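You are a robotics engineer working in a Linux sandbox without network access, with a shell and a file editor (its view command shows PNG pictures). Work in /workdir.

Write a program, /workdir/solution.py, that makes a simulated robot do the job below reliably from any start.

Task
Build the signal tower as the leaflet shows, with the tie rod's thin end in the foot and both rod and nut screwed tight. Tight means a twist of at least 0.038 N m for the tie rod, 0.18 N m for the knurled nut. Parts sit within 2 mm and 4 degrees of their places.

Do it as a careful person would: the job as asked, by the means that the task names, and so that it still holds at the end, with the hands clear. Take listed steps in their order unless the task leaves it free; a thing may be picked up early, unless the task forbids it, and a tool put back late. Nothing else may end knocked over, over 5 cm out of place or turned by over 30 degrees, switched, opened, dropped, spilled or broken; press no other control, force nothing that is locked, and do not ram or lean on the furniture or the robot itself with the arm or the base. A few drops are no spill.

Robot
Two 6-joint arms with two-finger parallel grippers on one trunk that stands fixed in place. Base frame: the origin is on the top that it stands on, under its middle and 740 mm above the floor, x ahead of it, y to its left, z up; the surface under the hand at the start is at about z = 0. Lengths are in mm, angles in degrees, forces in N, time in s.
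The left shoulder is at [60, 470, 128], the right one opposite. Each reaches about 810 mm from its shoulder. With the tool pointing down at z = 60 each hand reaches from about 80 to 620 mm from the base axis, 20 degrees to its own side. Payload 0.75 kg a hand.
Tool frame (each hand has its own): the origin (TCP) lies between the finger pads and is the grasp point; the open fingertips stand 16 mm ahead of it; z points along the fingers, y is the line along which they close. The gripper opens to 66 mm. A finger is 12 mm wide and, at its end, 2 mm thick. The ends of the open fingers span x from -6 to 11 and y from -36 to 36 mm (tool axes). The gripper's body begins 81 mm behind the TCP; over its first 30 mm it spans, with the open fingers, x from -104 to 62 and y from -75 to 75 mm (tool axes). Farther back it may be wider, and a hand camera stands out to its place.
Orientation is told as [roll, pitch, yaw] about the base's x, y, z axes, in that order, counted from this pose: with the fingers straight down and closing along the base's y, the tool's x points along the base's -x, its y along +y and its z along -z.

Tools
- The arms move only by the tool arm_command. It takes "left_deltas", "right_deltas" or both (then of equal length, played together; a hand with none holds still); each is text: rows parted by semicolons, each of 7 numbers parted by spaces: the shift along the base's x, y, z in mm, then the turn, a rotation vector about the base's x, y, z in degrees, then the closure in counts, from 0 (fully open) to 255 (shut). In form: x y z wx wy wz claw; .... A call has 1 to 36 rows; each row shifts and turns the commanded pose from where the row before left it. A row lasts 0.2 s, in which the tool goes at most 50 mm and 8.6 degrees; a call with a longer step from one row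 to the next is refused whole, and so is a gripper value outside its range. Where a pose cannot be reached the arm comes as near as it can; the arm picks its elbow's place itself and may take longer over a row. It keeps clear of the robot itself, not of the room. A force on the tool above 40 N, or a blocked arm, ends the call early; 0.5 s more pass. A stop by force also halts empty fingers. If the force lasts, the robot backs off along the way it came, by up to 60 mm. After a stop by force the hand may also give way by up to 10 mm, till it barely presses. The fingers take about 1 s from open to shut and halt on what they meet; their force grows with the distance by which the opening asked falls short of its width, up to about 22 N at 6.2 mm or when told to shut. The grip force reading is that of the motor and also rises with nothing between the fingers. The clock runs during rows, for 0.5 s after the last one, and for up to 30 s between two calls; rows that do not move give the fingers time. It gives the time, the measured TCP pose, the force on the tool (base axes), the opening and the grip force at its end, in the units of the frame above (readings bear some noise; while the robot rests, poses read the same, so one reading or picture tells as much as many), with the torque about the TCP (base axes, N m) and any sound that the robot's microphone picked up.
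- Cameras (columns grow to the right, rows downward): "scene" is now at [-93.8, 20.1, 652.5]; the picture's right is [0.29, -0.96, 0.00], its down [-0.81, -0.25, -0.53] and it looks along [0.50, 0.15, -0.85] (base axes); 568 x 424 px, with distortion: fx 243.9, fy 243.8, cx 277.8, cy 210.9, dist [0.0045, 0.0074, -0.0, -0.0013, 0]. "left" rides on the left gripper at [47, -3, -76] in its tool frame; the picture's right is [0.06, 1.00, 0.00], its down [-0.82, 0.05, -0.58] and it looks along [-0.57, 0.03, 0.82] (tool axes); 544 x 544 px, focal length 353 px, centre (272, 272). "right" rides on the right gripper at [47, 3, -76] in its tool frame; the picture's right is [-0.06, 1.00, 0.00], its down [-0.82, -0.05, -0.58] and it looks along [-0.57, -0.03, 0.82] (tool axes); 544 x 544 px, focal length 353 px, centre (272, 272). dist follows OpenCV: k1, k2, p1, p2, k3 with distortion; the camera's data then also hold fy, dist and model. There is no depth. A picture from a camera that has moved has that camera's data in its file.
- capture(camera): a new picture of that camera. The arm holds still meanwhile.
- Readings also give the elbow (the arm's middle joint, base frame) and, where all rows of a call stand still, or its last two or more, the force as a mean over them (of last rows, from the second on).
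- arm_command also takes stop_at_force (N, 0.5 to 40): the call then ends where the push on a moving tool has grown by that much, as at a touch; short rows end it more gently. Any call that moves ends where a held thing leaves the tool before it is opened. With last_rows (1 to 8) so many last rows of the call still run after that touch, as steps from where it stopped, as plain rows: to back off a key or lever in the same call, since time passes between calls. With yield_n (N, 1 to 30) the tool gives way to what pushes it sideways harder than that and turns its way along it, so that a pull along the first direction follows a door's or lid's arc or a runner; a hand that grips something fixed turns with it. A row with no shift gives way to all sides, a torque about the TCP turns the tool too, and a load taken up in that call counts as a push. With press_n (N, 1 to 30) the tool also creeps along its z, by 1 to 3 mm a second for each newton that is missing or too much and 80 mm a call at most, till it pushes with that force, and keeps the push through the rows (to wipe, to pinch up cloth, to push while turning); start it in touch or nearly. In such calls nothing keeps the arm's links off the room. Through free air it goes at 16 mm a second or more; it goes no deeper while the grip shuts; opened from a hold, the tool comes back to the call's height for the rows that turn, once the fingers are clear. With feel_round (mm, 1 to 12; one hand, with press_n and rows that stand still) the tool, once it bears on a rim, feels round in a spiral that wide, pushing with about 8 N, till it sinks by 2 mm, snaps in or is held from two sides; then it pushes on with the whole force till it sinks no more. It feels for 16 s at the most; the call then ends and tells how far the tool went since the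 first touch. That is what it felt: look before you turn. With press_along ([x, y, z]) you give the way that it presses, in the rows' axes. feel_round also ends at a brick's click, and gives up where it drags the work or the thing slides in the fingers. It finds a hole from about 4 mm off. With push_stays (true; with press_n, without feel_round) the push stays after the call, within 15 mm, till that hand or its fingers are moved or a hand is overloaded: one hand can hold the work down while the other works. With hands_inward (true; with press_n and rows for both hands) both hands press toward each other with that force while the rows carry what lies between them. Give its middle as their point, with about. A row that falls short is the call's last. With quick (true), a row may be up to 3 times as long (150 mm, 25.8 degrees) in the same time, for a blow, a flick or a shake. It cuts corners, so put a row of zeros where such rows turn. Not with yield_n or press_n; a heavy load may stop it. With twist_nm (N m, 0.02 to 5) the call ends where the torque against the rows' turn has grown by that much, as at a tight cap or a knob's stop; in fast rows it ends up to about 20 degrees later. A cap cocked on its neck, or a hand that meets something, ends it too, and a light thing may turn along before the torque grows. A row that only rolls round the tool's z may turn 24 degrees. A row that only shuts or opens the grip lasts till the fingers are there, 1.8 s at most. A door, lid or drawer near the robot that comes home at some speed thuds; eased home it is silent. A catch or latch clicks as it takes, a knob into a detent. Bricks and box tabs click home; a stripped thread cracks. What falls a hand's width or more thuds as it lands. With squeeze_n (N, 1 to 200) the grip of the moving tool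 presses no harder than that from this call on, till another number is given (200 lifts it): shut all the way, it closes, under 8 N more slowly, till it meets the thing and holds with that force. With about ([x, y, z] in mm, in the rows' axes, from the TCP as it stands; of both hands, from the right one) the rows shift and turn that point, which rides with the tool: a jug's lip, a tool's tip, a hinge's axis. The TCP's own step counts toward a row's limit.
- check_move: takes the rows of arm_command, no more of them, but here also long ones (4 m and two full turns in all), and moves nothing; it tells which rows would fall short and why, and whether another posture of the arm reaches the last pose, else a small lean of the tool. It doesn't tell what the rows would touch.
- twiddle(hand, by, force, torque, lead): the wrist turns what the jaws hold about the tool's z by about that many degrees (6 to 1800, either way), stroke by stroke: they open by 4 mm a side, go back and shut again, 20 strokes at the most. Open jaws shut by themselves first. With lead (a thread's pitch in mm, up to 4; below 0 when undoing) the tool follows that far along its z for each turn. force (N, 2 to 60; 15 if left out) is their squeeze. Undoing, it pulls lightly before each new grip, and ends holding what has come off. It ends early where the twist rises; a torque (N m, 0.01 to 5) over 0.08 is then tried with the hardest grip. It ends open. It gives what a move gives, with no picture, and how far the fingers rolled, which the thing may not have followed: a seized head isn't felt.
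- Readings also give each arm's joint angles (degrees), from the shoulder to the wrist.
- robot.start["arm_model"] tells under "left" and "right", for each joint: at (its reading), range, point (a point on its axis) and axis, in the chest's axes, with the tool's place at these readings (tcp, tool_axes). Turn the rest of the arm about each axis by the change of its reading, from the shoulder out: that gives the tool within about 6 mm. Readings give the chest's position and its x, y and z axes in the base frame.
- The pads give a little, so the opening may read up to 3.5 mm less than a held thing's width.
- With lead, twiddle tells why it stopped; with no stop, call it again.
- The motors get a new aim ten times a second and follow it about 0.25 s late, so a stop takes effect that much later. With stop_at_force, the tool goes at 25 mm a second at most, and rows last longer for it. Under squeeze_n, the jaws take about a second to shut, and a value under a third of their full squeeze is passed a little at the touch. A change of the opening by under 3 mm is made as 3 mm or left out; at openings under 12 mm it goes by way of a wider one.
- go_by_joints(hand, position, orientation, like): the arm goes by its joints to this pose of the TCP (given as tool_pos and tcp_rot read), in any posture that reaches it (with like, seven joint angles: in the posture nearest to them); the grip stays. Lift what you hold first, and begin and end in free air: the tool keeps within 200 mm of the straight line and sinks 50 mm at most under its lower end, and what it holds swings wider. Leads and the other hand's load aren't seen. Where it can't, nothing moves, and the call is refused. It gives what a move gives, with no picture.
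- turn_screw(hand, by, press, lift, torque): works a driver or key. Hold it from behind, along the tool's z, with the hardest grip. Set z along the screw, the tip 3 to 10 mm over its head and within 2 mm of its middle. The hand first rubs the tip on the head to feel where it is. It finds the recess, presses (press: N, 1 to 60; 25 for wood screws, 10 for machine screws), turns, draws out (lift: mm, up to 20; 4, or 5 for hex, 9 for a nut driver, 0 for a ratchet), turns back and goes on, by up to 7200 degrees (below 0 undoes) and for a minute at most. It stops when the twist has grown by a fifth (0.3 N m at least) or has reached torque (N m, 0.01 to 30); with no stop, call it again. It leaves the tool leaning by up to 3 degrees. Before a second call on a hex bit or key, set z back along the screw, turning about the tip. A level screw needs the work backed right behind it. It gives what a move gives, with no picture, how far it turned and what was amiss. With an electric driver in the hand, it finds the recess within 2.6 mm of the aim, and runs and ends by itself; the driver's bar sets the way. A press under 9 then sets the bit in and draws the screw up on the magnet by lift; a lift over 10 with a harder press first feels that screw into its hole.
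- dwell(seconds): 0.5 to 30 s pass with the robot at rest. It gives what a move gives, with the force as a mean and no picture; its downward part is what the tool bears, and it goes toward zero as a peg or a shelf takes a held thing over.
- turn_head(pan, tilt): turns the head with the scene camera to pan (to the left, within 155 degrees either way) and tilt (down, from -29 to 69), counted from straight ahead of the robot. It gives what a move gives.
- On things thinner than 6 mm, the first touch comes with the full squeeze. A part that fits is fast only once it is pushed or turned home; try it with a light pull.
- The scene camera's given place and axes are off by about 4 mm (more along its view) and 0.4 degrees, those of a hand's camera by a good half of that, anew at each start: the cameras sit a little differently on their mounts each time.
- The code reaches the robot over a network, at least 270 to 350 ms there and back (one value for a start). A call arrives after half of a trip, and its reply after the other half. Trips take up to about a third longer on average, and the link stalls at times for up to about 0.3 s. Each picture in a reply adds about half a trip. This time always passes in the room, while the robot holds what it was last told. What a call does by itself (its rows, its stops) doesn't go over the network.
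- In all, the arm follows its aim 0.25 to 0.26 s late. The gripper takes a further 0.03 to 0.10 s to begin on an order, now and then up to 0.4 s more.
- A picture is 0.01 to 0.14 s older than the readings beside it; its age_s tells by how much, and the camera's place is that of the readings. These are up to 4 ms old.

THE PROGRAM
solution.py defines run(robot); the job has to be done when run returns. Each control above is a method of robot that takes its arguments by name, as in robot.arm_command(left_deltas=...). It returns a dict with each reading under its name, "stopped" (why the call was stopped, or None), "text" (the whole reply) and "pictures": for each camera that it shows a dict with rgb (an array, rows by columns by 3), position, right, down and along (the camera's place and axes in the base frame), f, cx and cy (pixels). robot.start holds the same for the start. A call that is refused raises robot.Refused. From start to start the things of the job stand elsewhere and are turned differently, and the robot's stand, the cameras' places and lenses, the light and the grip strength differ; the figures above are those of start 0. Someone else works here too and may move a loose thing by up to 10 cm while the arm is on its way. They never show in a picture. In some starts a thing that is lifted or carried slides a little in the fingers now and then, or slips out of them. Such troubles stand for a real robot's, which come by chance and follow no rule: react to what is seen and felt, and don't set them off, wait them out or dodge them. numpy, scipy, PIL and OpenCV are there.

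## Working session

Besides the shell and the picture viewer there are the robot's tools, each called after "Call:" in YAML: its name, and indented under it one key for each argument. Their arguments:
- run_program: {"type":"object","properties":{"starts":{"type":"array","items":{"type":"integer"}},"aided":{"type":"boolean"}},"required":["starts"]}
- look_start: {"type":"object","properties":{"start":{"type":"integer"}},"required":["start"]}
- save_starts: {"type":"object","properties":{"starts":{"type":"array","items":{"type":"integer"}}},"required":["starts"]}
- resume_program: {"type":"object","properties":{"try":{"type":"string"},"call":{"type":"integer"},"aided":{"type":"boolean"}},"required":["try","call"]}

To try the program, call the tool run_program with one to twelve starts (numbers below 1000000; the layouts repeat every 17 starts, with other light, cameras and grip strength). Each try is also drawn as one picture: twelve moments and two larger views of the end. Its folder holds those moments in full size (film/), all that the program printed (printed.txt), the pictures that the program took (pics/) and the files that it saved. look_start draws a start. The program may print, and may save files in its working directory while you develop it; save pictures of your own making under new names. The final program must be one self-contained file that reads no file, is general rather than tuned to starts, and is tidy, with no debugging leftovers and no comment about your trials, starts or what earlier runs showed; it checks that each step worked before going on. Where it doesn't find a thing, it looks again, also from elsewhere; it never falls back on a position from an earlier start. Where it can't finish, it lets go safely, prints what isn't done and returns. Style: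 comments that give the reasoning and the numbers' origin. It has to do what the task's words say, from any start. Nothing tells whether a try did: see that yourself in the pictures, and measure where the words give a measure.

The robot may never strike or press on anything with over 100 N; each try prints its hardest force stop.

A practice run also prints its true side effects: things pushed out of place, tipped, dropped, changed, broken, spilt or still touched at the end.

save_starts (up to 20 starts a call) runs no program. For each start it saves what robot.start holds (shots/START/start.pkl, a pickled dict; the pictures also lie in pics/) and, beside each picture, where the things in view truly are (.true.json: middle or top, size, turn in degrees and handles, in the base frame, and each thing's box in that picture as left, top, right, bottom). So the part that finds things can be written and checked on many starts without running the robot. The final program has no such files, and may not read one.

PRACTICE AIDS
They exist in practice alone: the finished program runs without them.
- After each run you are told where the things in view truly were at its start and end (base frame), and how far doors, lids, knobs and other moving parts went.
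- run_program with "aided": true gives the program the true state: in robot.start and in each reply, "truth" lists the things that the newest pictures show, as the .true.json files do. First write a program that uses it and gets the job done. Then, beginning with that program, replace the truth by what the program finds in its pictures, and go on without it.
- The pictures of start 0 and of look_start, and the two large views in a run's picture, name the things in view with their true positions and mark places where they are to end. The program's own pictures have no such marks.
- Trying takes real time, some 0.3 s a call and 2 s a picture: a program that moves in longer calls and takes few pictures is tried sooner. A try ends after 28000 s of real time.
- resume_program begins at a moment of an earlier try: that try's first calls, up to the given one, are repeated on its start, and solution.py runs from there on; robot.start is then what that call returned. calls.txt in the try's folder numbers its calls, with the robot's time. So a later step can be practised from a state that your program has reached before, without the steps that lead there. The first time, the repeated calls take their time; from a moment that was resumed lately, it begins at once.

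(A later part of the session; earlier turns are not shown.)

```bash
cd /workdir; cat src/70_job.py
```

```text
# ---------------------------------------------------------------------------------- the job

HEADINGS = np.arange(0, 360, 5.0)
# Grasps as (height on the part, lean from its axis, how far the TCP stays back), the best first.
# The hand comes from the side so that the rod can rise through the part past the camera, and
# takes the low parts with its fingertips to keep them off the board.
GRASPS = {ROD: [(102, 62, 7), (102, 75, 10), (102, 90, 14.5)],
          TIER: [(22, 47, 0), (22, 42, 0), (22, 52, 0), (24, 32, 2), (24, 20, 4), (22, 62, 0)],
          COVER: [(12, 40, 10), (12, 30, 10), (12, 18, 10), (11, 55, 10)],
          NUT: [(12.5, 40, 10), (12.5, 30, 10), (12.5, 18, 10), (11, 55, 8)]}
GRASPS[BUZZER] = GRASPS[TIER]
HOVER = 60.0                                    # from this high the camera measures a part before the grasp
# For each thread: the TCP's height above the foot's underside, the twist (N m) that the task calls tight,
# and how far it is turned quickly. On the thin rod the fingers slip harmlessly once it is home; the nut
# begins to bear a sixth of a turn before its six are up, and would drag the tower round if overdone.
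Screw = collections.namedtuple("Screw", "height tight quick")
SCREWS = {"rod": Screw(HOLE + 165, 0.038, 360 * THREAD + 240), "nut": Screw(SEATS["nut"] + 22.5, 0.18, 360 * THREAD - 60)}
TORQUE_NOISE = 0.03                             # N m, the scatter of the wrist's readings


def opening(shape):
    """A gap that leaves 8 mm or more on either side of a part."""
    return min(66, 2 * shape.radius + (22 if shape is ROD else 17))


def fits(shape, gap):
    """Whether shut fingers with this gap hold such a part; their pads give by up to 3.5 mm."""
    return -4.5 < gap - 2 * shape.radius < 2


def grasp_path(grasps):
    """The way down to each grasp, square to the line along which the fingers close."""
    y = grasps[:, :3, 1]
    return shift(unit(Z - y * y[:, 2:])[:, None] * np.array([[HOVER], [HOVER / 2], [0]])) @ grasps[:, None]


def squared(pose):
    """A held part's pose in the tool frame, spun about its own axis until its y lies along the tool's."""
    return pose @ turn(2, np.degrees(np.arctan2(-pose[1, 0], pose[1, 1])))


def fitting_way(name):
    """Where a part's underside goes on its way onto the tower, with x toward the hand's back; the
    last point is for the empty hand. A part is first held beyond the rod, so that the camera sees both."""
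    shape = SHAPES[name]
    top, end = (HOLE + 30, HOLE - 3) if shape is ROD else (ROD_TOP + 10, SEATS[name] + 5 * (shape is NUT))
    return np.array([(-(shape.radius + 18) * (shape is not ROD), 0, top), *np.linspace(Z * top, Z * end, 6), (55, 0, end + 3)])


def holding_at(arm, tower, heading, point):
    """The tool's pose with the held part's underside at a point of its way onto the tower."""
    return tower @ turn(2, heading) @ shift(point) @ inv(arm.load.pose)


class Job(Survey):

    # ---- taking a part

    def plan_grasp(self, name, part, to_fit):
        """The best arm and grasp path for a part, or None; to_fit asks for a grasp in which it can go on the tower."""
        shape, plans = part.shape, []
        any_grasps = [(shape.height / 2, lean, 12) for lean in range(-165, 181, 15)]
        for rank, (height, lean, back) in enumerate(GRASPS[shape] if to_fit else any_grasps):
            grasps = tool_pose(Z * height, HEADINGS, lean) @ shift(-Z * back)
            paths = grasp_path(part.pose @ grasps)
            # A part that is to be put down again is best taken with the hand leaning by 45 degrees.
            handicap = 8 * rank if to_fit else np.abs(angle(axis_of(paths[:, 0]), -Z) - 45) / 1.5
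            for arm in self.arms:
                worth = self.rate(arm, paths, opening(shape), (name,)) - handicap
                plans.append((worth.max(), arm, paths[worth.argmax()], inv(grasps[0])))
        for worth, arm, path, held in sorted(plans, key=lambda plan: -plan[0]):
            if worth > -np.inf and (not to_fit or self.plan_fitting(arm, name, held) is not None):
                return arm, path
        return None

    def fetch(self, name):
        """Take a part in a grasp in which it can go on the tower; returns the arm."""
        confirmed = False
        for _ in range(10):
            self.search(name)
            plan = self.plan_grasp(name, self.parts[name], True)
            to_fit, plan = plan is not None, plan or self.plan_grasp(name, self.parts[name], False)
            if plan is None:                                # its pose may have been misjudged
                self.forget(name)
                continue
            arm, path = plan
            off = untwist(inv(arm.tool()) @ path[0])
            if confirmed and norm(off[:3]) < 25 and norm(off[3:]) < 20:
                self.take(arm, name, path)
                if to_fit:
                    return arm
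                self.put_down(arm, name)
                confirmed = False
            else:
                self.park(self.other(arm))
                self.grip(arm, opening(SHAPES[name]))
                self.travel(arm, arm.joints(path[0]))
                confirmed = self.confirm(name, self.look(arm))
        raise Failed(f"the {name} could not be taken")

    def take(self, arm, name, path):
        """Go down a grasp path, shut the fingers on the part and lift it."""
        shape, pose = self.parts[name]
        try:
            self.straight(arm, path[1])
            if self.straight(arm, path[2], 8, stop_at_force=20):
                raise Failed(f"the hand met something on its way down to the {name}")
            self.settle(arm, np.zeros(3), origin(path[2]), 1.5, 1.0)
            gap = self.grip(arm, 0)
            trace("take", name, origin(path[2]) - origin(arm.tool()), gap, arm.q)  # dev
            if not fits(shape, gap):
                raise Failed(f"the fingers shut to {gap:.0f} mm at the {name}")
        except Failed:
            self.grip(arm, opening(shape))
            self.straight(arm, path[0])
            raise
        finally:
            self.forget(name)
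        # The pads have centred the part and set it square to them.
        held = inv(arm.tool()) @ pose
        arm.load = Part(shape, squared(along(origin(held) * [1, 0, 1], axis_of(held) * [1, 0, 1])))
        self.straight(arm, shift(Z * (HOVER + 10)) @ arm.tool())

    def resting_places(self, arm, shape):
        """Sets of poses for putting a part down: the rod in its rests, any other upright, or else on its side."""
        if shape is ROD:
            lying = self.room.board @ shift(SLOT) @ turn(0, np.array([-90, 90])) @ shift(-Z * ROD.height / 2)
            yield lying @ turn(2, HEADINGS[::3])[:, None]
            return
        spots = GRID[::10, ::10].reshape(-1, 3)
        spots = spots[off_board(self.room.board, spots) < -45]
        # About 370 mm from its shoulder an arm can come from all sides.
        worth = np.minimum(self.room.distance(spots, ("floor",)), 110) - np.abs(norm(spots - origin(arm.nominal_base)) - 370) / 4
        for lean, spot in itertools.product((0, -90, 90), spots[np.argsort(-worth)[:12:2]]):
            middle = np.r_[spot[:2], BOARD_TOP + (shape.radius if lean else shape.height / 2)]
            yield shift(middle) @ turn(2, HEADINGS[::3]) @ turn(1, lean) @ shift(-Z * shape.height / 2)

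    def put_down(self, arm, name=None):
        """Put the held part where there is room; a named one so that it can then be taken to fit it."""
        shape, held = arm.load.shape, self.see_load(arm, self.look(arm))
        for poses in self.resting_places(arm, shape):
            poses = poses.reshape(-1, 4, 4)
            paths = grasp_path(poses @ inv(held))
            worth = self.rate(arm, paths, opening(shape))
            for k in np.argsort(-worth)[:4]:
                if worth[k] > -np.inf and (name is None or self.plan_grasp(name, Part(shape, poses[k]), True)):
                    self.travel(arm, arm.joints(paths[k, 0]))
                    self.straight(arm, shift(Z * 8) @ paths[k, 2])
                    self.straight(arm, shift(-Z) @ paths[k, 2], 3)
                    arm.load = None
                    self.grip(arm, opening(shape))
                    self.straight(arm, paths[k, 0])
                    if name:
                        self.note(name, poses[k])
                    return
        raise Failed("there is no place to put the part down")

    def see_load(self, arm, view):
        """Measure how the held part sits in the fingers, where it may have slid; returns its pose in the tool frame."""
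        shape, held = arm.load
        tool, whole = arm.tool(view.q), view.copy()
        whole.free[:] = 1                                   # the part is in front of the fingers
        pose, score = fit_shape(shape, tool @ held, [whole], [2, 1, 2, 3])
        if score < 0.6:
            # It can only slide between the pads and swing about the line through them.
            swung = tool @ turn(1, np.arange(-30, 31, 5.0)) @ held
            pose, score = best_of([(pose, score)] + locate(shape, swung, whole, 12, [2, 1, 2, 3]))
        trace("held", round(score, 2), untwist(inv(held) @ inv(tool) @ pose))  # dev
        if score > 0.35:
            arm.load = Part(shape, squared(inv(tool) @ pose))
        return arm.load.pose

    # ---- fitting it

    def plan_fitting(self, arm, name, held):
        """The best heading from which the arm can fit a part held like this, or None."""
        paths = self.tower @ turn(2, HEADINGS)[:, None] @ shift(fitting_way(name)) @ inv(held)
        worth = self.rate(arm, paths, opening(SHAPES[name]), (name,))
        return HEADINGS[worth.argmax()] if worth.max() > -np.inf else None

    def face_tower(self, arm, height, heading=None):
        """Bring a hand's camera to see the tower at a height, if need be square to a heading."""
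        point = origin(self.tower) + Z * height
        qs = self.viewpoints(arm, np.tile(point, (3000, 1)), 160, 220, 58)
        if not len(qs):
            raise Failed(f"the {arm.name} camera cannot get to see the tower")
        rays = unit(origin(arm.camera(qs, arm.errors)) - point)
        aslant = norm(rays[:, :2]) if heading is None else np.abs(rays @ turn(2, heading)[:3, 1])
        self.grip(arm, 66)
        self.travel(arm, qs[np.argmax(aslant - norm((qs - arm.q) * JOINT_SWEEP) / 1000)])

    def see_rod_tip(self, arm):
        """Measure the held rod with both cameras, each against the foot; returns the way from its tip to the hole."""
        views = [self.look(self.other(arm)), self.look(arm)]
        tool, held = arm.tool(views[1].q), arm.load.pose
        for view in views:
            around = view.copy()
            around.hide(ROD.hull(tool @ held, 1))
            # The fingers hide too much of the foot from the holding hand's camera to search for it there.
            foot = self.see_tower(around) if view is views[0] else fit_shape(FOOT, self.tower, [around], [2, 2, 0.5, 0.02])[0]
            view.pose = shift(apply(self.tower, Z[None] * HOLE)[0] - apply(foot, Z[None] * HOLE)[0]) @ view.pose
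        keep(self, views, "tip")  # dev
        pose, score = fit_shape(ROD, tool @ held, views, [2, 2, 2, 2], (8, 5, 3, 2))
        if score < 0.7:                                     # it has swung between the pads
            swung = locate(ROD, tool @ turn(1, np.arange(-30, 31, 2.0)) @ held, views[0], 12, [2, 2, 2, 2])
            pose, score = best_of([(pose, score)] + [fit_shape(ROD, guess, views, [2, 2, 2, 2]) for guess, _ in swung])
        # A slide along its length shows only at the tip, so it has to be tried out.
        slid = best_of(fit_shape(ROD, pose @ shift(Z * up), views, [1, 1, 2, 0.5], (3, 2, 2)) for up in np.arange(-18, 10, 3.0))
        trace("  rod", round(score, 2), round(slid[1], 2), untwist(inv(tool @ held) @ pose), (origin(slid[0]) - origin(pose))[2].round(1), "tip", origin(pose) - origin(self.tower) - Z * HOLE)  # dev
        if slid[1] > score + 0.03:
            pose, score = slid
        if score < 0.45:
            raise Failed("the rod could not be made out in the fingers")
        arm.load = Part(ROD, squared(inv(tool) @ pose))
        return origin(self.tower) + Z * HOLE - origin(pose)

    def insert_rod(self, arm, heading):
        """Stand the rod's thin end in the foot's hole."""
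        self.face_tower(self.other(arm), HOLE + 15, heading)
        self.see_rod_tip(arm)
        for _ in range(4):
            self.straight(arm, holding_at(arm, self.tower, heading, Z * (HOLE + 10)), 8)
            for _ in range(3):
                self.settle(arm, origin(arm.load.pose), origin(self.tower) + Z * (HOLE + 4), 0.5)
                if norm(self.see_rod_tip(arm)[:2]) < 1:
                    break
            # The tip sinks 2.6 mm before its thread meets the foot's; the rest is the soft arm's push.
            self.straight(arm, shift(-Z * 11) @ arm.tool(), 3)
            way = self.see_rod_tip(arm)
            if norm(way[:2]) < 1.3 and way[2] > 1:
                return
        raise Failed("the rod's tip did not find the hole")

    def thread(self, arm, name, heading):
        """Lower a part over the rod onto the one below, or the nut onto the rod's thread."""
        shape, view = SHAPES[name], self.look(arm)
        keep(self, [view], name + "_over")  # dev
        view.hide(shape.hull(arm.tool(view.q) @ self.see_load(arm, view), 1))
        tower = self.see_tower(view)
        # The bore forgives little over 1 mm, and the tower's base does not place the rod's top that well.
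        top = find_rod_top(view, tower @ shift(Z * ROD_TOP))
        trace("rod top", top - apply(tower, Z[None] * ROD_TOP)[0])  # dev
        tower = along(origin(tower), top - origin(tower))

        def lower_to(height, pace, **options):
            """Returns by how much the part stays above that height."""
            self.straight(arm, holding_at(arm, tower, heading, Z * height), pace, **options)
            lag = origin(inv(tower) @ arm.tool() @ arm.load.pose) - Z * height
            trace("lower", round(height), lag, self.reply[arm.name + "_wrist_force"], self.reply["stopped"])  # dev
            return lag[2]

        lower_to(ROD_TOP + 10, 15)
        lower_to(ROD_TOP + 3, 5)
        # A part that is off catches on the rod: the nut at once, the others 3 mm down, at the end of their funnel.
        # Aim it just above that, then work it down past it; the nut meets the rod's thread 6.6 mm down.
        catch = 0 if shape is NUT else -3
        self.settle(arm, origin(arm.load.pose), top + Z * (catch + 3), 0.6)
        self.settle(arm, origin(arm.load.pose), top + Z * (catch - 3), 1.2, tries=4)
        entered = lower_to(ROD_TOP + catch - 7, 3) < 4.5
        if entered and shape is not NUT:
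            entered = lower_to(SEATS[name] + 8, 10, stop_at_force=20) < 6 and lower_to(SEATS[name] - 3, 4) < 7
        if not entered:
            raise Failed(f"the {name} did not go down the rod")

    def check_seat(self, arm, name):
        """Make sure that the part just let go is on the tower, if need be from elsewhere."""
        for attempt in range(3):
            if attempt:
                self.face_tower(arm, SEATS[name])
            view = self.look(arm)
            keep(self, [view], name + "_after")  # dev
            with contextlib.suppress(Failed):
                self.see_tower(view)
                if self.is_seated(name, view):
                    return
        self.built.remove(name)
        raise Failed(f"the {name} is not on its seat")

    def mount(self, name):
        """Take a part, unless a hand holds it already, and put it on the tower."""
        arm = next((arm for arm in self.arms if arm.load), None) or self.fetch(name)
        heading, way = self.plan_fitting(arm, name, arm.load.pose), fitting_way(name)
        if heading is None:
            self.put_down(arm, name)
            raise Failed(f"the {name} has slid too far in the fingers")
        if name != "rod":
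            self.park(self.other(arm))
        self.travel(arm, arm.joints(holding_at(arm, self.tower, heading, way[0])))
        try:
            if name == "rod":
                self.insert_rod(arm, heading)
            else:
                self.thread(arm, name, heading)
        except Slipped:
            print(f"The {name} slipped over its place; it may have come down there.")
        except Failed:
            # Lift it clear, straight up, so that the next attempt starts in free air.
            sunk = origin(self.tower)[2] + way[0, 2] - origin(arm.tool() @ arm.load.pose)[2]
            self.straight(arm, shift(Z * sunk) @ arm.tool(), 10)
            raise
        arm.load = None
        self.add(name)
        self.grip(arm, opening(SHAPES[name]))
        self.straight(arm, shift(turn(2, heading)[:3, 0] * 55 + Z * 3) @ arm.tool())
        if name != "rod":                                   # the fingers check the rod when they screw it in
            self.check_seat(arm, name)

    # ---- screwing

    def roll(self, arm, angles, gap=None, **options):
        """Turn the wrist's last joint through the angles, all other joints at rest; then set the gap."""
        poses = arm.command @ turn(2, np.array(angles, float) - arm.read_joints(arm.command)[5])
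        return self.send(arm, poses, None if gap is None else claw_for(gap), **options)

    def roll_back(self, arm, name, start):
        """Let go of the rod or the nut and roll the wrist back to an angle."""
        self.roll(arm, [arm.q[5]], 2 * SHAPES[name].radius + 11)
        self.roll(arm, np.linspace(arm.q[5], start, int(abs(arm.q[5] - start) / 22) + 2)[1:])

    def take_hold(self, arm, name, point):
        """Shut the fingers on the rod or the nut, with the TCP at the point."""
        if not self.turned[name] or norm(origin(arm.tool()) - point) > 2.5:
            self.settle(arm, np.zeros(3), point, 0.7)
            # Turning shakes the joints loose, so no lead may be left in their command.
            self.command_joints(arm, arm.q)
        self.roll(arm, [arm.q[5]], 0)

    def turn_on(self, arm, name, point, angles, **options):
        """Turn what the fingers hold; returns why the robot stopped early, or None."""
        if not fits(SHAPES[name], arm.gap) or norm(origin(arm.tool()) - point) > 6:
            raise Failed(f"the fingers have lost their hold of the {name}")
        before = arm.q[5]
        stop = self.roll(arm, angles, **options)
        self.turned[name] += arm.q[5] - before
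        return stop

    def wrist_torque(self, arm):
        """The torque against a clockwise turn."""
        return -np.dot(self.reply[arm.name + "_moment"], axis_of(chain(arm.q)[2]))

    def run_down(self, arm, name, point):
        """Turn by quick strokes of 300 degrees, for as long as they can do no harm."""
        while self.turned[name] + 300 <= SCREWS[name].quick:
            self.roll_back(arm, name, -150)
            self.take_hold(arm, name, point)
            stop = self.turn_on(arm, name, point, np.cumsum([-150, 6, 6, 12] + [23] * 12), twist_nm=0.12)
            trace("stroke", name, round(self.turned[name]), arm.gap, origin(arm.tool()) - point, stop and stop[:30])  # dev
            if stop:
                return

    def feel_stroke(self, arm, name, point):
        """Turn by steps of 5 degrees until the twist is safely over what counts as tight, the fingers slip or
        the wrist is at its end; returns the twist. A stop on torque will not do: the wrist swings back after it."""
        self.roll_back(arm, name, -160)
        friction, felt, peak = [], [], 0
        for aim in range(-155, -80, 5):                     # the wrist's own friction, felt with open fingers
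            self.roll(arm, [aim])
            friction.append(self.wrist_torque(arm))
        self.take_hold(arm, name, point)
        for aim in range(-80, 165, 5):
            self.turn_on(arm, name, point, [aim])
            felt.append(self.wrist_torque(arm) - np.mean(friction[1:]))
            for count in (4, 8, 16, 32):                    # the margin is four standard errors
                if len(felt) > count and np.mean(felt[-count:]) > SCREWS[name].tight + 4 * TORQUE_NOISE / count ** 0.5:
                    trace("tighten", name, round(np.mean(friction[1:]), 3), np.round(np.array(felt) * 1000).astype(int))  # dev
                    return np.mean(felt[-count:])
            # When the pads slip over the nut's knurl, the twist falls off sharply.
            peak = max(peak, sum(felt[-4:]) / 4)
            if peak > 4 * TORQUE_NOISE and np.mean(felt[-2:]) < peak - 2.5 * TORQUE_NOISE:
                trace("tighten drop", name, round(np.mean(friction[1:]), 3), np.round(np.array(felt) * 1000).astype(int))  # dev
                return peak
        trace("tighten slip", name, round(np.mean(friction[1:]), 3), np.round(np.array(felt) * 1000).astype(int))  # dev
        return np.mean(felt[-32:])

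    def tighten(self, arm, name, point):
        """Turn on by feel until it is tight, or as tight as the fingers can make it; returns the twist."""
        tight, before = SCREWS[name].tight, 0
        for _ in range(10):
            now = self.feel_stroke(arm, name, point)
            # A twist that has risen but goes no higher in a second stroke is all that the fingers can give.
            if now > tight + 0.02 or min(now, before) > tight / 2:
                return max(now, before)
            before = now
        raise Failed(f"the {name} did not get tight")

    def screw(self, name):
        """Turn the rod or the nut from straight above until it is tight."""
        arm = min(self.arms, key=lambda arm: norm(origin(arm.nominal_base) - origin(self.tower)))
        shoulder = origin(arm.nominal_base) - origin(self.tower)
        heading = np.degrees(np.arctan2(shoulder[1], shoulder[0])) + 180

        def above(tower, up=0.0, out=0.0):
            return tower @ tool_pose(Z * (SCREWS[name].height + up), heading, 0) @ shift(X * out)

        # So high up the arm is almost stretched; it comes in sideways from its shoulder's side.
        self.park(self.other(arm))
        self.grip(arm, 40)
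        self.travel(arm, arm.joints(above(self.tower, 12, 50)))
        view = self.look(arm)
        keep(self, [view], name + "_screw")  # dev
        tower, turned_before = self.see_tower(view), self.turned[name]
        try:
            self.straight(arm, above(tower, 8), 10)
            self.straight(arm, above(tower), 5)
            self.command_joints(arm, arm.q)
            self.run_down(arm, name, origin(above(tower)))
            self.twists[name] = self.tighten(arm, name, origin(above(tower)))
        except Failed:
            # If the very first grip on a tower just measured finds nothing, the part is not there.
            if self.turned[name] == turned_before and arm.gap < SHAPES[name].radius:
                self.built.remove(name)
            raise
        finally:
            self.roll(arm, [arm.q[5]], 40)
            self.roll(arm, np.linspace(arm.q[5], arm.joints(above(tower))[5], 10))
            self.straight(arm, above(tower, 8), 5)
            self.straight(arm, above(tower, 12, 55))

    # ---- the whole

    def fit(self, name):
        """One step of the leaflet, from wherever an earlier attempt has left it."""
        if self.tower_is_lost:
            self.find_tower()
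        if name not in self.built:
            self.mount(name)
        if name in SCREWS:
            self.screw(name)
        self.done.append(name)
        mark(self, name)  # dev

    def persist(self, step, *arguments):
        """Do a step, trying again from the state that a failure leaves."""
        for attempts_left in reversed(range(12)):
            try:
                return step(*arguments)
            except (Failed, self.robot.Refused) as why:
                if not attempts_left:
                    raise
                print(f"Trying again: {why}.")
                trace(traceback.format_exc(-3))  # dev
                for arm in self.arms:
                    arm.command_known = False
                if not any(arm.load for arm in self.arms):  # a missed or dropped part may have moved others
                    self.forget_all()

    def build(self):
        for name in SHAPES:
            if name not in self.done:
                self.persist(self.fit, name)

    def withdraw(self):
        """Put down what is still held and fold both arms away."""
        for arm in sorted(self.arms, key=lambda arm: arm.load is not None):
            try:
                if arm.load:
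                    self.persist(self.put_down, arm)
                self.persist(self.park, arm)
            except (Failed, self.robot.Refused) as why:
                print(f"The {arm.name} arm stays where it is: {why}.")


def run(robot):
    job = Job(robot)
    try:
        job.persist(job.prepare)
        job.build()
    except (Failed, robot.Refused) as why:
        print(f"Giving up: {why}.")
    job.withdraw()
    left = [name for name in SHAPES if name not in job.done]
    print("Not fitted: " + ", ".join(left) + "." if left else "The tower is built.")
    for name, twist_felt in job.twists.items():
        short = "" if twist_felt >= SCREWS[name].tight else ", short of tight: the fingers slip on it"
        print(f"The {name} took a twist of {twist_felt:.3f} N m{short}.")
```

```bash
cd /workdir; cat src/10_base.py src/20_arm.py src/30_view.py
```

```text
"""Build the signal tower: tie rod, buzzer, five lamp tiers, cover and knurled nut.

The arms read several degrees off and the fits are a fraction of a millimetre, so the program
first calibrates each arm against the kit's board with its hand camera, then finds every part by
fitting its known outline to the pictures, and looks again before each grasp and each fit.

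Lengths are in mm, angles in degrees. Poses are 4 x 4 matrices in the base frame.
"""
import collections
import contextlib
import copy
import functools
import itertools

import cv2
import numpy as np
from scipy.spatial.distance import cdist
from scipy.spatial.transform import Rotation
from hooks import trace, keep, mark  # dev
import traceback  # dev

X, Y, Z = np.eye(3)


class Failed(Exception):
    """A step did not work; the text tells which."""


class Slipped(Failed):
    """A part has left the fingers."""


# ---------------------------------------------------------------------------------- geometry

def norm(v):
    return np.linalg.norm(v, axis=-1)


def unit(v):
    return v / np.maximum(norm(v), 1e-12)[..., None]


def wrap(degrees):
    return (degrees + 180) % 360 - 180


def angle(a, b):
    return np.degrees(np.arccos(np.clip((unit(a) * unit(b)).sum(-1), -1, 1)))


def turn(axis, degrees):
    """Poses that turn about the x, y or z axis (0, 1, 2); degrees may be an array."""
    a = np.radians(degrees)
    i, j = (axis + 1) % 3, (axis + 2) % 3
    T = np.tile(np.eye(4), np.shape(a) + (1, 1))
    T[..., i, i] = T[..., j, j] = np.cos(a)
    T[..., j, i] = np.sin(a)
    T[..., i, j] = -np.sin(a)
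    return T


def shift(p):
    T = np.tile(np.eye(4), np.shape(p)[:-1] + (1, 1))
    T[..., :3, 3] = p
    return T


def twist(v):
    """Poses from six numbers each: a shift and a rotation vector."""
    v = np.asarray(v, float)
    T = shift(v[..., :3])
    T[..., :3, :3] = Rotation.from_rotvec(v[..., 3:], degrees=True).as_matrix()
    return T


def untwist(T):
    return np.concatenate([T[..., :3, 3], Rotation.from_matrix(T[..., :3, :3]).as_rotvec(degrees=True)], -1)


def apply(T, points):
    return points @ np.swapaxes(T[..., :3, :3], -1, -2) + T[..., None, :3, 3]


def origin(T):
    return T[..., :3, 3]


def axis_of(T):
    return T[..., :3, 2]


def along(point, direction):
    """A pose at the point with its z along the direction, turned no more than that takes."""
    w = np.cross(Z, direction)
    w = unit(w) if norm(w) > 1e-9 else X
    return twist(np.r_[point, w * angle(Z, direction)])


def between(A, B, steps):
    """The poses on the straight way from A to B, both included."""
    return A @ twist(np.linspace(0, 1, steps + 1)[:, None] * untwist(inv(A) @ B))


def circle(count):
    a = np.arange(count) * 2 * np.pi / count
    return np.c_[np.cos(a), np.sin(a), 0 * a]


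def cylinder_hull(pose, radius, low, high):
    return apply(pose, np.r_[circle(24) * radius + low * Z, circle(24) * radius + high * Z])


def jacobian(function, x):
    """The function's value at x and its derivatives, by finite differences."""
    value = function(x)
    return value, np.stack([(function(x + d * 1e-3) - value) / 1e-3 for d in np.eye(len(x))], -1)


inv = np.linalg.inv


# ---------------------------------------------------------------------------------- the arms

# Links and joint ranges are those of robot.start["arm_model"].
SHOULDER = np.array([60.0, 470.0, 128.0])
UPPER_ARM = np.array([59.55, 0.0, 300.0])
FOREARM, HAND = 300.0, 199.7
JOINT_MIN = np.array([-175, -104, 2, -175, -105, -175])
JOINT_MAX = np.array([175, 70, 178, 175, 126, 175])
POINTING_DOWN = turn(1, 180)                    # the pose from which orientations are counted

# What is unknown about an arm, with its expected size: six joint offsets, the shift and lean of
# its base (which also take up the scene camera's error) and the seat of its camera.
ARM_SPREAD = np.array([1.5, 1.5, 1.5, 3, 3, 3, 9, 9, 3, .3, .3, 2, 2, 2, .25, .25, .25])
PICTURE_SPREAD = np.array([.35, .35, .35, .06, .06, .06])     # what that model leaves unexplained


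def chain(q):
    """Elbow, wrist and tool poses for joint angles q, seen from the shoulder."""
    elbow = turn(2, q[..., 0]) @ turn(1, q[..., 1]) @ shift(UPPER_ARM) @ turn(1, q[..., 2])
    wrist = elbow @ shift(Z * FOREARM) @ turn(2, q[..., 3]) @ turn(1, q[..., 4])
    return elbow, wrist, wrist @ turn(2, q[..., 5]) @ shift(Z * HAND)


def solve_chain(T):
    """Joint angles for tool poses seen from the shoulder; NaN out of reach.

    Elbow up and wrist bent one way only: between two such postures the joints can move straight
    without passing the wrist's singularity.
    """
    w = origin(T) - axis_of(T) * HAND
    out, upper = np.hypot(w[..., 0], w[..., 1]), norm(UPPER_ARM)
    c = (norm(w) ** 2 - upper ** 2 - FOREARM ** 2) / (2 * upper * FOREARM)
    bend = np.arccos(np.where(np.abs(c) <= 1, c, np.nan))
    crank = np.arctan2(UPPER_ARM[0], UPPER_ARM[2])
    lean = np.arctan2(out, w[..., 2]) - np.arctan2(FOREARM * np.sin(bend), upper + FOREARM * c)
    q1, q2, q3 = np.degrees([np.arctan2(w[..., 1], w[..., 0]), lean - crank, bend + crank])
    W = turn(1, -q2 - q3) @ turn(2, -q1) @ T
    q4, q5, q6 = np.degrees([np.arctan2(W[..., 1, 2], W[..., 0, 2]), np.arccos(np.clip(W[..., 2, 2], -1, 1)),
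                             np.arctan2(W[..., 2, 1], -W[..., 2, 0])])
    return np.stack([q1, q2, q3, q4, q5, q6], -1)


def sag_and_friction(q):
    """How far the joints rest from their command, and the half width of their dead band.

    Both grow with gravity's torque (N m, from the link masses of this kind of arm); the factors
    are fitted to the difference between commanded and read angles.
    """
    elbow, wrist, _ = chain(q)
    masses = [(0.8, origin(elbow) * 0.65), (0.73, origin(elbow) + axis_of(elbow) * 186),
              (0.71, origin(wrist) + axis_of(wrist) * 92)]

    def torque(pivot, about, carried):
        return sum(9.81e-3 * m * (np.cross(p - pivot, -Z) * about).sum(-1) for m, p in carried)

    shoulder_t = torque(0, elbow[..., :3, 1], masses)
    elbow_t = torque(origin(elbow), elbow[..., :3, 1], masses[1:])
    roll_t = torque(origin(wrist), axis_of(elbow), masses[2:])
    one = np.ones_like(roll_t)
    sag = np.stack([0 * one, 0.18 * shoulder_t, 0.17 * elbow_t, 1.2 * roll_t, 0 * one, 0 * one], -1)
    band = np.stack([0.32 * one, 0.14 + 0.08 * np.abs(shoulder_t), 0.11 * elbow_t, 0.12 * one, 0.05 * one, 0.2 * one], -1)
    return sag, band


class Arm:
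    """One arm: where its readings put the tool, and where the tool truly is."""

    def __init__(self, name):
        self.name = name
        self.side = 1 if name == "left" else -1
        self.nominal_base = shift(SHOULDER * [1, self.side, 1])
        # The hand camera's seat (columns: right, down, along) as its pictures' data give it.
        right, ahead = unit(np.array([[0.06 * self.side, 0.9982, 0], [-0.5738, 0.0345 * self.side, 0.8183]]))
        self.nominal_seat = shift([47.0, -2.85 * self.side, -75.7])
        self.nominal_seat[:3, :3] = np.c_[right, unit(np.cross(ahead, right)), unit(ahead - right * (ahead @ right))]
        self.errors = np.zeros(len(ARM_SPREAD))
        self.covariance = np.diag(ARM_SPREAD ** 2)
        self.sightings = []
        self.q = self.command = self.gap = None
        self.command_known = False
        self.claw = 0
        self.load = None                        # the part it holds, posed in the tool frame

    def base(self, errors):
        return self.nominal_base @ twist(np.r_[errors[6:11], 0])

    def links(self, q):
        return [self.base(self.errors) @ T for T in chain(q + self.errors[:6])]

    def tool(self, q=None):
        return self.links(self.q if q is None else q)[2]

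    def seat(self, errors=None):
        return self.nominal_seat @ twist((self.errors if errors is None else errors)[11:])

    def camera(self, q, errors):
        return self.base(errors) @ chain(q + errors[:6])[2] @ self.seat(errors)

    def joints(self, T):
        """The readings at which the tool truly stands at T."""
        return wrap(solve_chain(inv(self.base(self.errors)) @ T) - self.errors[:6])

    def read_joints(self, T):
        """The joint angles behind a pose as the robot reports it."""
        return solve_chain(inv(self.nominal_base) @ T)

    def resting(self, q):
        """The command under which the arm rests at q, with each joint in the middle of its dead band."""
        return self.nominal_base @ chain(q - sag_and_friction(q)[0])[2]

    def expect_camera(self, q):
        """The camera's pose at q and that pose's covariance, in the camera's axes."""
        T = self.camera(q, self.errors)
        _, J = jacobian(lambda e: untwist(inv(T) @ self.camera(q, e)), self.errors)
        return T, J @ self.covariance @ J.T + np.diag(PICTURE_SPREAD ** 2)

    def learn(self, q, seen, information):
        """Add a picture whose camera pose was measured, and refit the errors to all of them."""
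        information = np.linalg.solve(np.eye(6) + information * PICTURE_SPREAD ** 2, information)
        values, vectors = np.linalg.eigh((information + information.T) / 2)
        self.sightings.append((q, inv(seen), (vectors * np.sqrt(np.maximum(values, 0))).T))
        qs, back, roots = map(np.array, zip(*self.sightings))
        for _ in range(4):
            r, J = jacobian(lambda e: (roots @ untwist(back @ self.camera(qs, e))[..., None])[..., 0], self.errors)
            H, g = np.diag(ARM_SPREAD ** -2), self.errors / ARM_SPREAD ** 2
            # A picture that disagrees with the rest by more than chance (6 degrees of freedom) counts less.
            left = r - J @ np.linalg.solve(H + np.einsum("nij,nik->jk", J, J), g + np.einsum("nij,ni->j", J, r))
            weight = 1 / (1 + (left ** 2).sum(1) / 12)
            H = H + np.einsum("n,nij,nik->jk", weight, J, J)
            self.errors = self.errors - np.linalg.solve(H, g + np.einsum("n,nij,ni->j", weight, J, r))
        self.covariance = inv(H)


# ---------------------------------------------------------------------------------- pictures

def colour_cast(picture):
    """A camera's tint, from the robot's own neutral black: it fills a tenth or more of any picture."""
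    pixels = cv2.blur(picture["rgb"], (5, 5)).reshape(-1, 3).astype(float)
    grey = pixels[np.argsort(pixels.sum(1))[len(pixels) // 50:len(pixels) // 8]].mean(0)
    return grey / grey.mean()


def warmth(rgb):
    """Red against blue: about -0.17 on the board's mat, 0 on grey and 0.25 on wood."""
    return (rgb[..., 0] - rgb[..., 2]) / (rgb[..., 0] + rgb[..., 2] + 30)


class View:
    """A picture, freed of its tint, with its camera's pose (columns: right, down, along)."""

    def __init__(self, picture, cast):
        self.raw, self.cast = np.ascontiguousarray(picture["rgb"], np.uint8), cast.astype(np.float32)
        self.focal = np.array([picture["f"], picture.get("fy", picture["f"])])
        self.centre = np.array([picture["cx"], picture["cy"]]) - 0.5
        if "dist" in picture:
            self.raw = cv2.undistort(self.raw, self.lens, np.array(picture["dist"], float))
        u, _, vt = np.linalg.svd(np.array([picture[k] for k in ("right", "down", "along")], float).T)
        self.pose = shift(np.array(picture["position"], float))
        self.pose[:3, :3] = u @ vt
        # The root evens out the contrast of edges in light and dark places.
        self.image = cv2.GaussianBlur(np.sqrt(self.rgb / 255), (0, 0), 0.8)
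        self.free = np.ones(self.raw.shape[:2], np.uint8)

    @property
    def rgb(self):
        return self.raw / self.cast

    @property
    def lens(self):
        return np.array([[self.focal[0], 0, self.centre[0]], [0, self.focal[1], self.centre[1]], [0, 0, 1]])

    def project(self, points, pose=None):
        """Pixels of the points; those behind the camera land far outside the picture."""
        c = apply(inv(self.pose if pose is None else pose), points)
        return np.where(c[..., 2:] > 15, c[..., :2] / np.maximum(c[..., 2:], 15) * self.focal + self.centre, -1e4)

    def on_plane(self, pixels, height):
        rays = np.c_[(pixels - self.centre) / self.focal, np.ones(len(pixels))] @ self.pose[:3, :3].T
        eye = origin(self.pose)
        return eye + rays * ((height - eye[2]) / np.minimum(rays[:, 2], -1e-3))[:, None]

    def flat(self, image, plane, size, cell):
        """A map of the plane's xy, size mm wide round its origin, filled from an image of this view."""
        count = np.round(np.array(size) / cell).astype(int)
        to_camera = (inv(self.pose) @ plane @ shift(np.r_[-(count - 1) / 2 * cell, 0]))[:3, [0, 1, 3]] * [cell, cell, 1]
        return cv2.warpPerspective(image, self.lens @ to_camera, tuple(count), flags=cv2.INTER_LINEAR | cv2.WARP_INVERSE_MAP)

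    def index(self, pixels):
        height, width = self.free.shape
        i = np.clip(np.round(pixels), 0, [width - 1, height - 1]).astype(int)
        return i[..., 1], i[..., 0]

    def sees(self, pixels):
        inside = ((pixels > 4) & (pixels < np.array(self.free.shape[::-1]) - 5)).all(-1)
        return inside & (self.free[self.index(pixels)] > 0)

    def shows(self, points, pose=None):
        """Which points lie near and steep enough below the camera, and 25 mm inside the free picture."""
        ray = origin(self.pose if pose is None else pose)[..., None, :] - points
        margin = cv2.distanceTransform(np.pad(self.free, 1), cv2.DIST_L2, 3)[1:-1, 1:-1][self.index(self.project(points, pose))]
        return (margin * norm(ray) > 25 * self.focal[0]) & (norm(ray) < 420) & (ray[..., 2] > 0.7 * norm(ray))

    def copy(self):
        """The same picture with a mask of its own."""
        view = copy.copy(self)
        view.free = self.free.copy()
        return view

    def inside(self, points):
        """A mask of the free pixels in the convex hull of the points."""
        mask, pixels = np.zeros_like(self.free), self.project(points)
        pixels = pixels[pixels[:, 0] > -1e4]
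        if len(pixels) > 2:
            cv2.fillConvexPoly(mask, cv2.convexHull(np.round(pixels).astype(np.int32)), 1)
        return mask & self.free

    def hide(self, points):
        self.free -= self.inside(points)

    def brightness(self):
        """That of the mat or the table, which fill most of the picture and are about equally bright in blue."""
        return np.percentile(self.rgb[::4, ::4, 2], 75) / 255

    def hsv(self):
        return cv2.split(cv2.cvtColor(self.image ** 2, cv2.COLOR_RGB2HSV))

    def edge_maps(self):
        """For each of eight directions, how clear an edge across it lies at or next to each pixel (0 to 1)."""
        gx, gy = (cv2.Sobel(self.image, -1, *order, scale=1 / 8) for order in ((1, 0), (0, 1)))
        xx, xy, yy = (cv2.GaussianBlur((a * b).sum(2), (0, 0), 0.6) for a, b in ((gx, gx), (gx, gy), (gy, gy)))
        maps = []
        for c, s, _ in circle(16)[:8].tolist():
            across = c * c * xx + 2 * c * s * xy + s * s * yy
            ahead, behind = (cv2.warpAffine(across, np.array([[1, 0, k * c], [0, 1, k * s]]), across.shape[::-1]) for k in (-1, 1))
            # Only the ridge counts, and only within 27 degrees of the direction.
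            ridge = np.sqrt(np.maximum(across - 4 * (xx + yy - across), 0)) * (across >= np.maximum(ahead, behind))
            clear = np.clip((ridge - 0.006) / 0.014, 0, 1)
            maps.append(cv2.GaussianBlur(cv2.dilate(clear, np.ones((3, 3))), (0, 0), 0.7))
        return np.array(maps)

    def slide(self, points, tangents, reach):
        """The shift, up to reach pixels, at which most of the points lie on edges of their direction,
        and that share of them."""
        pixels = self.project(points)
        ahead = self.project(points + 0.1 * tangents) - pixels
        directions = np.round(np.arctan2(-ahead[:, 0], ahead[:, 1]) * 8 / np.pi).astype(int) % 8
        seen = self.sees(pixels)
        votes = np.zeros((2 * reach + 1, 2 * reach + 1), np.float32)
        for k, (u, v) in zip(directions[seen].tolist(), (np.round(pixels[seen]).astype(int) - reach).tolist()):
            window = self.edge_maps[k, max(v, 0):v + 2 * reach + 1, max(u, 0):u + 2 * reach + 1]
            votes[max(-v, 0):, max(-u, 0):][:window.shape[0], :window.shape[1]] += window
        return np.array(np.unravel_index(votes.argmax(), votes.shape))[::-1] - reach, votes.max() / (seen.sum() + 10)

    def snap(self, points, tangents, reach, kind="edge"):
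        """Look across each point, up to reach pixels off, for any "edge", a thin bright "line", or
        the blue mat on the tangent's left with "wood" or something "dark" on its right.

        Returns which points are in sight, which found one, and their pixels and normals.
        """
        pixels = self.project(points)
        ahead = unit(self.project(points + 0.1 * tangents) - pixels)
        normals = ahead[:, ::-1] * [1, -1]
        t = np.arange(-reach - 2, reach + 2.01, 0.5)
        samples = pixels[:, None] + t[:, None] * normals[:, None]
        profile = sum(cv2.remap(self.image, (samples + k * ahead[:, None]).astype(np.float32), None, cv2.INTER_CUBIC,
                                borderMode=cv2.BORDER_REPLICATE) for k in (-1, 0, 1)) / 3
        slope = profile[:, 5:-3] - profile[:, 3:-5]
        curve = strength = norm(slope)
        if kind == "line":
            light = profile.sum(2)
            curve = light[:, 4:-4]
            strength = (curve - np.maximum(light[:, :-8], light[:, 8:])) * 0.75
        elif kind != "edge":
            beside, mat = profile[:, :-8], profile[:, 8:]
            if kind == "wood":
                right_kind = (beside[..., 0] > beside[..., 1]) & (beside[..., 1] > beside[..., 2] + 0.01)
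            else:
                right_kind = beside[..., 2] < 0.9 * mat[..., 2]
            strength = np.where(right_kind & (mat[..., 2] > mat[..., 0] + 0.02), strength * 0.6, 0)
        t = t[4:-4]
        peaks = np.zeros_like(curve)
        peaks[:, 1:-1] = np.where((curve[:, 1:-1] >= curve[:, :-2]) & (curve[:, 1:-1] > curve[:, 2:]), strength[:, 1:-1], 0)
        # Of the clear peaks the nearest wins; 0.012 is about three times the pictures' grain.
        k = np.clip((np.clip(peaks, 0, 0.05) ** 0.7 * np.exp(-(t / reach) ** 2)).argmax(1), 1, len(t) - 2)
        rows = np.arange(len(k))
        a, b, c = curve[rows, k - 1], curve[rows, k], curve[rows, k + 1]
        off = t[k] + 0.5 * np.clip((a - c) / (2 * (a - 2 * b + c) - 1e-9), -1, 1)
        seen = self.sees(pixels)
        return seen, seen & (peaks[rows, k] > 0.012), pixels + normals * off[:, None], normals


def descend(distances, x, prior, scale, rounds=3):
    """Robust Gauss-Newton on pixel distances, with prior as the information about x = 0.

    Returns x, the distances left and the information that they hold.
    """
    for _ in range(rounds):
        r, J = jacobian(distances, x)
        weight = 1 / (1 + (r / scale) ** 2) ** 2
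        H = J.T @ (J * weight[:, None])
        x = x - np.linalg.solve(H + prior, J.T @ (weight * r) + prior @ x)
    return x, distances(x), H


class Shape:
    """A turned part: its sections as (radius, height) corners, the circular edges that show well,
    and the cylinders (radius, from, to) whose outline shows. Heights count from its underside."""

    def __init__(self, sections, rings, walls):
        self.sections = [np.array(section, float) for section in sections]
        self.rings, self.walls = rings, walls
        self.radius, self.height = np.vstack(self.sections).max(0)
        solid = np.zeros((int(self.height * 4) + 18, int(self.radius * 4) + 10), np.uint8)     # 0.25 mm cells
        for section in self.sections:
            cv2.fillPoly(solid, [np.round((section + [0, 2]) * 4).astype(np.int32)], 1)
        self.solid = cv2.erode(solid, np.ones((5, 5), np.uint8)) > 0

    @staticmethod
    def stack(parts):
        """One shape from several on a common axis, given as (shape, height of its underside)."""
        return Shape([section + [0, z] for shape, z in parts for section in shape.sections],
                     [(r, h + z) for shape, z in parts for r, h in shape.rings],
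                     [(r, low + z, high + z) for shape, z in parts for r, low, high in shape.walls])

    def middle(self, pose):
        return origin(pose) + axis_of(pose) * self.height / 2

    def hull(self, pose, margin=0.0):
        return cylinder_hull(pose, self.radius + margin, -margin, self.height + margin)

    def outline(self, pose):
        """Points whose hull is the tightest round the part."""
        return apply(pose, np.vstack([circle(24) * r + Z * z for r, z in np.vstack(self.sections)]))

    def edges(self, pose, view, spacing=4.0):
        """Points about spacing pixels apart on the edges that the view can see, with their tangents."""
        eye = apply(inv(pose), origin(view.pose)[None])[0]
        step = spacing * norm(eye - Z * self.height / 2) / view.focal[0]
        points, tangents = [], []
        for r, z in self.rings:
            a = np.linspace(0, 2 * np.pi, int(np.clip(2 * np.pi * r / step, 10, 100)), endpoint=False)
            points.append(np.c_[r * np.cos(a), r * np.sin(a), z + 0 * a])
            tangents.append(np.c_[-np.sin(a), np.cos(a), 0 * a])
        out = np.hypot(eye[0], eye[1])
        for r, low, high in self.walls:
            if out > 1.3 * r:
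                z = np.linspace(low, high, int(np.clip((high - low) * out / norm(eye) / step, 1, 60)) + 2)[1:-1]
                for a in np.arctan2(eye[1], eye[0]) + np.arccos(r / out) * np.array([-1, 1]):
                    points.append(np.c_[r * np.cos(a) + 0 * z, r * np.sin(a) + 0 * z, z])
                    tangents.append(np.tile(Z, (len(z), 1)))
        points, tangents = np.vstack(points), np.vstack(tangents)
        rays = points[:, None] + unit(eye - points)[:, None] * np.r_[1:8:0.7, 8:np.hypot(2 * self.radius, self.height):2.5][:, None]
        r = np.minimum(np.hypot(rays[..., 0], rays[..., 1]) * 4 + 0.5, self.solid.shape[1] - 1).astype(int)
        z = np.clip((rays[..., 2] + 2) * 4 + 0.5, 0, self.solid.shape[0] - 1).astype(int)
        visible = ~self.solid[z, r].any(1)
        return apply(pose, points[visible]), tangents[visible] @ pose[:3, :3].T


def fit_shape(shape, pose, views, spread, reaches=(6, 3, 2)):
    """Move a shape until its edges lie on those in the views.

    spread tells how far off the pose may be: mm along its x, y and z, then degrees of lean.
    Returns the pose and its score: the share of its visible edges that the pictures bear out.
    """
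    pivot = pose @ shift(Z * shape.height / 2)
    prior = np.diag(np.r_[spread[:3], spread[3], spread[3]] ** -2.0)

    def moved(x):
        return pivot @ twist(np.r_[x, 0]) @ shift(-Z * shape.height / 2)

    x = np.zeros(5)
    for reach in reaches:
        matches, in_sight = [], 0
        for view in views:
            points, tangents = shape.edges(moved(x), view)
            if len(points):
                seen, found, pixels, normals = view.snap(points, tangents, reach)
                matches.append((view, apply(inv(moved(x)), points[found]), pixels[found], normals[found]))
                in_sight += seen.sum()
        if sum(len(m[1]) for m in matches) < 12:
            return pose, 0.0

        def distances(x):
            return np.concatenate([((v.project(apply(moved(x), p)) - at) * n).sum(1) for v, p, at, n in matches])

        x, r, _ = descend(distances, x, prior, max(reach / 3, 0.6))
    return moved(x), (np.abs(r) < 0.8).sum() / in_sight


def best_of(fits):
    return max(fits, key=lambda fit: fit[1])


def locate(shape, poses, view, reach, spread, tries=3):
    """Try a shape in each of the poses, slid level by up to reach mm, and fit the most promising.

    Returns their poses and scores.
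    """
    trials = []
    for pose in poses:
        middle = shape.middle(pose)
        scale = view.focal[0] / norm(middle - origin(view.pose))
        offset, share = view.slide(*shape.edges(pose, view, 5), int(reach * scale) + 1)
        trials.append((share, shift(view.on_plane(view.project(middle[None]) + offset, middle[2])[0] - middle) @ pose))
    trials.sort(key=lambda trial: -trial[0])
    return [fit_shape(shape, pose, [view], spread, (3, 2, 2)) for _, pose in trials[:tries]]
```

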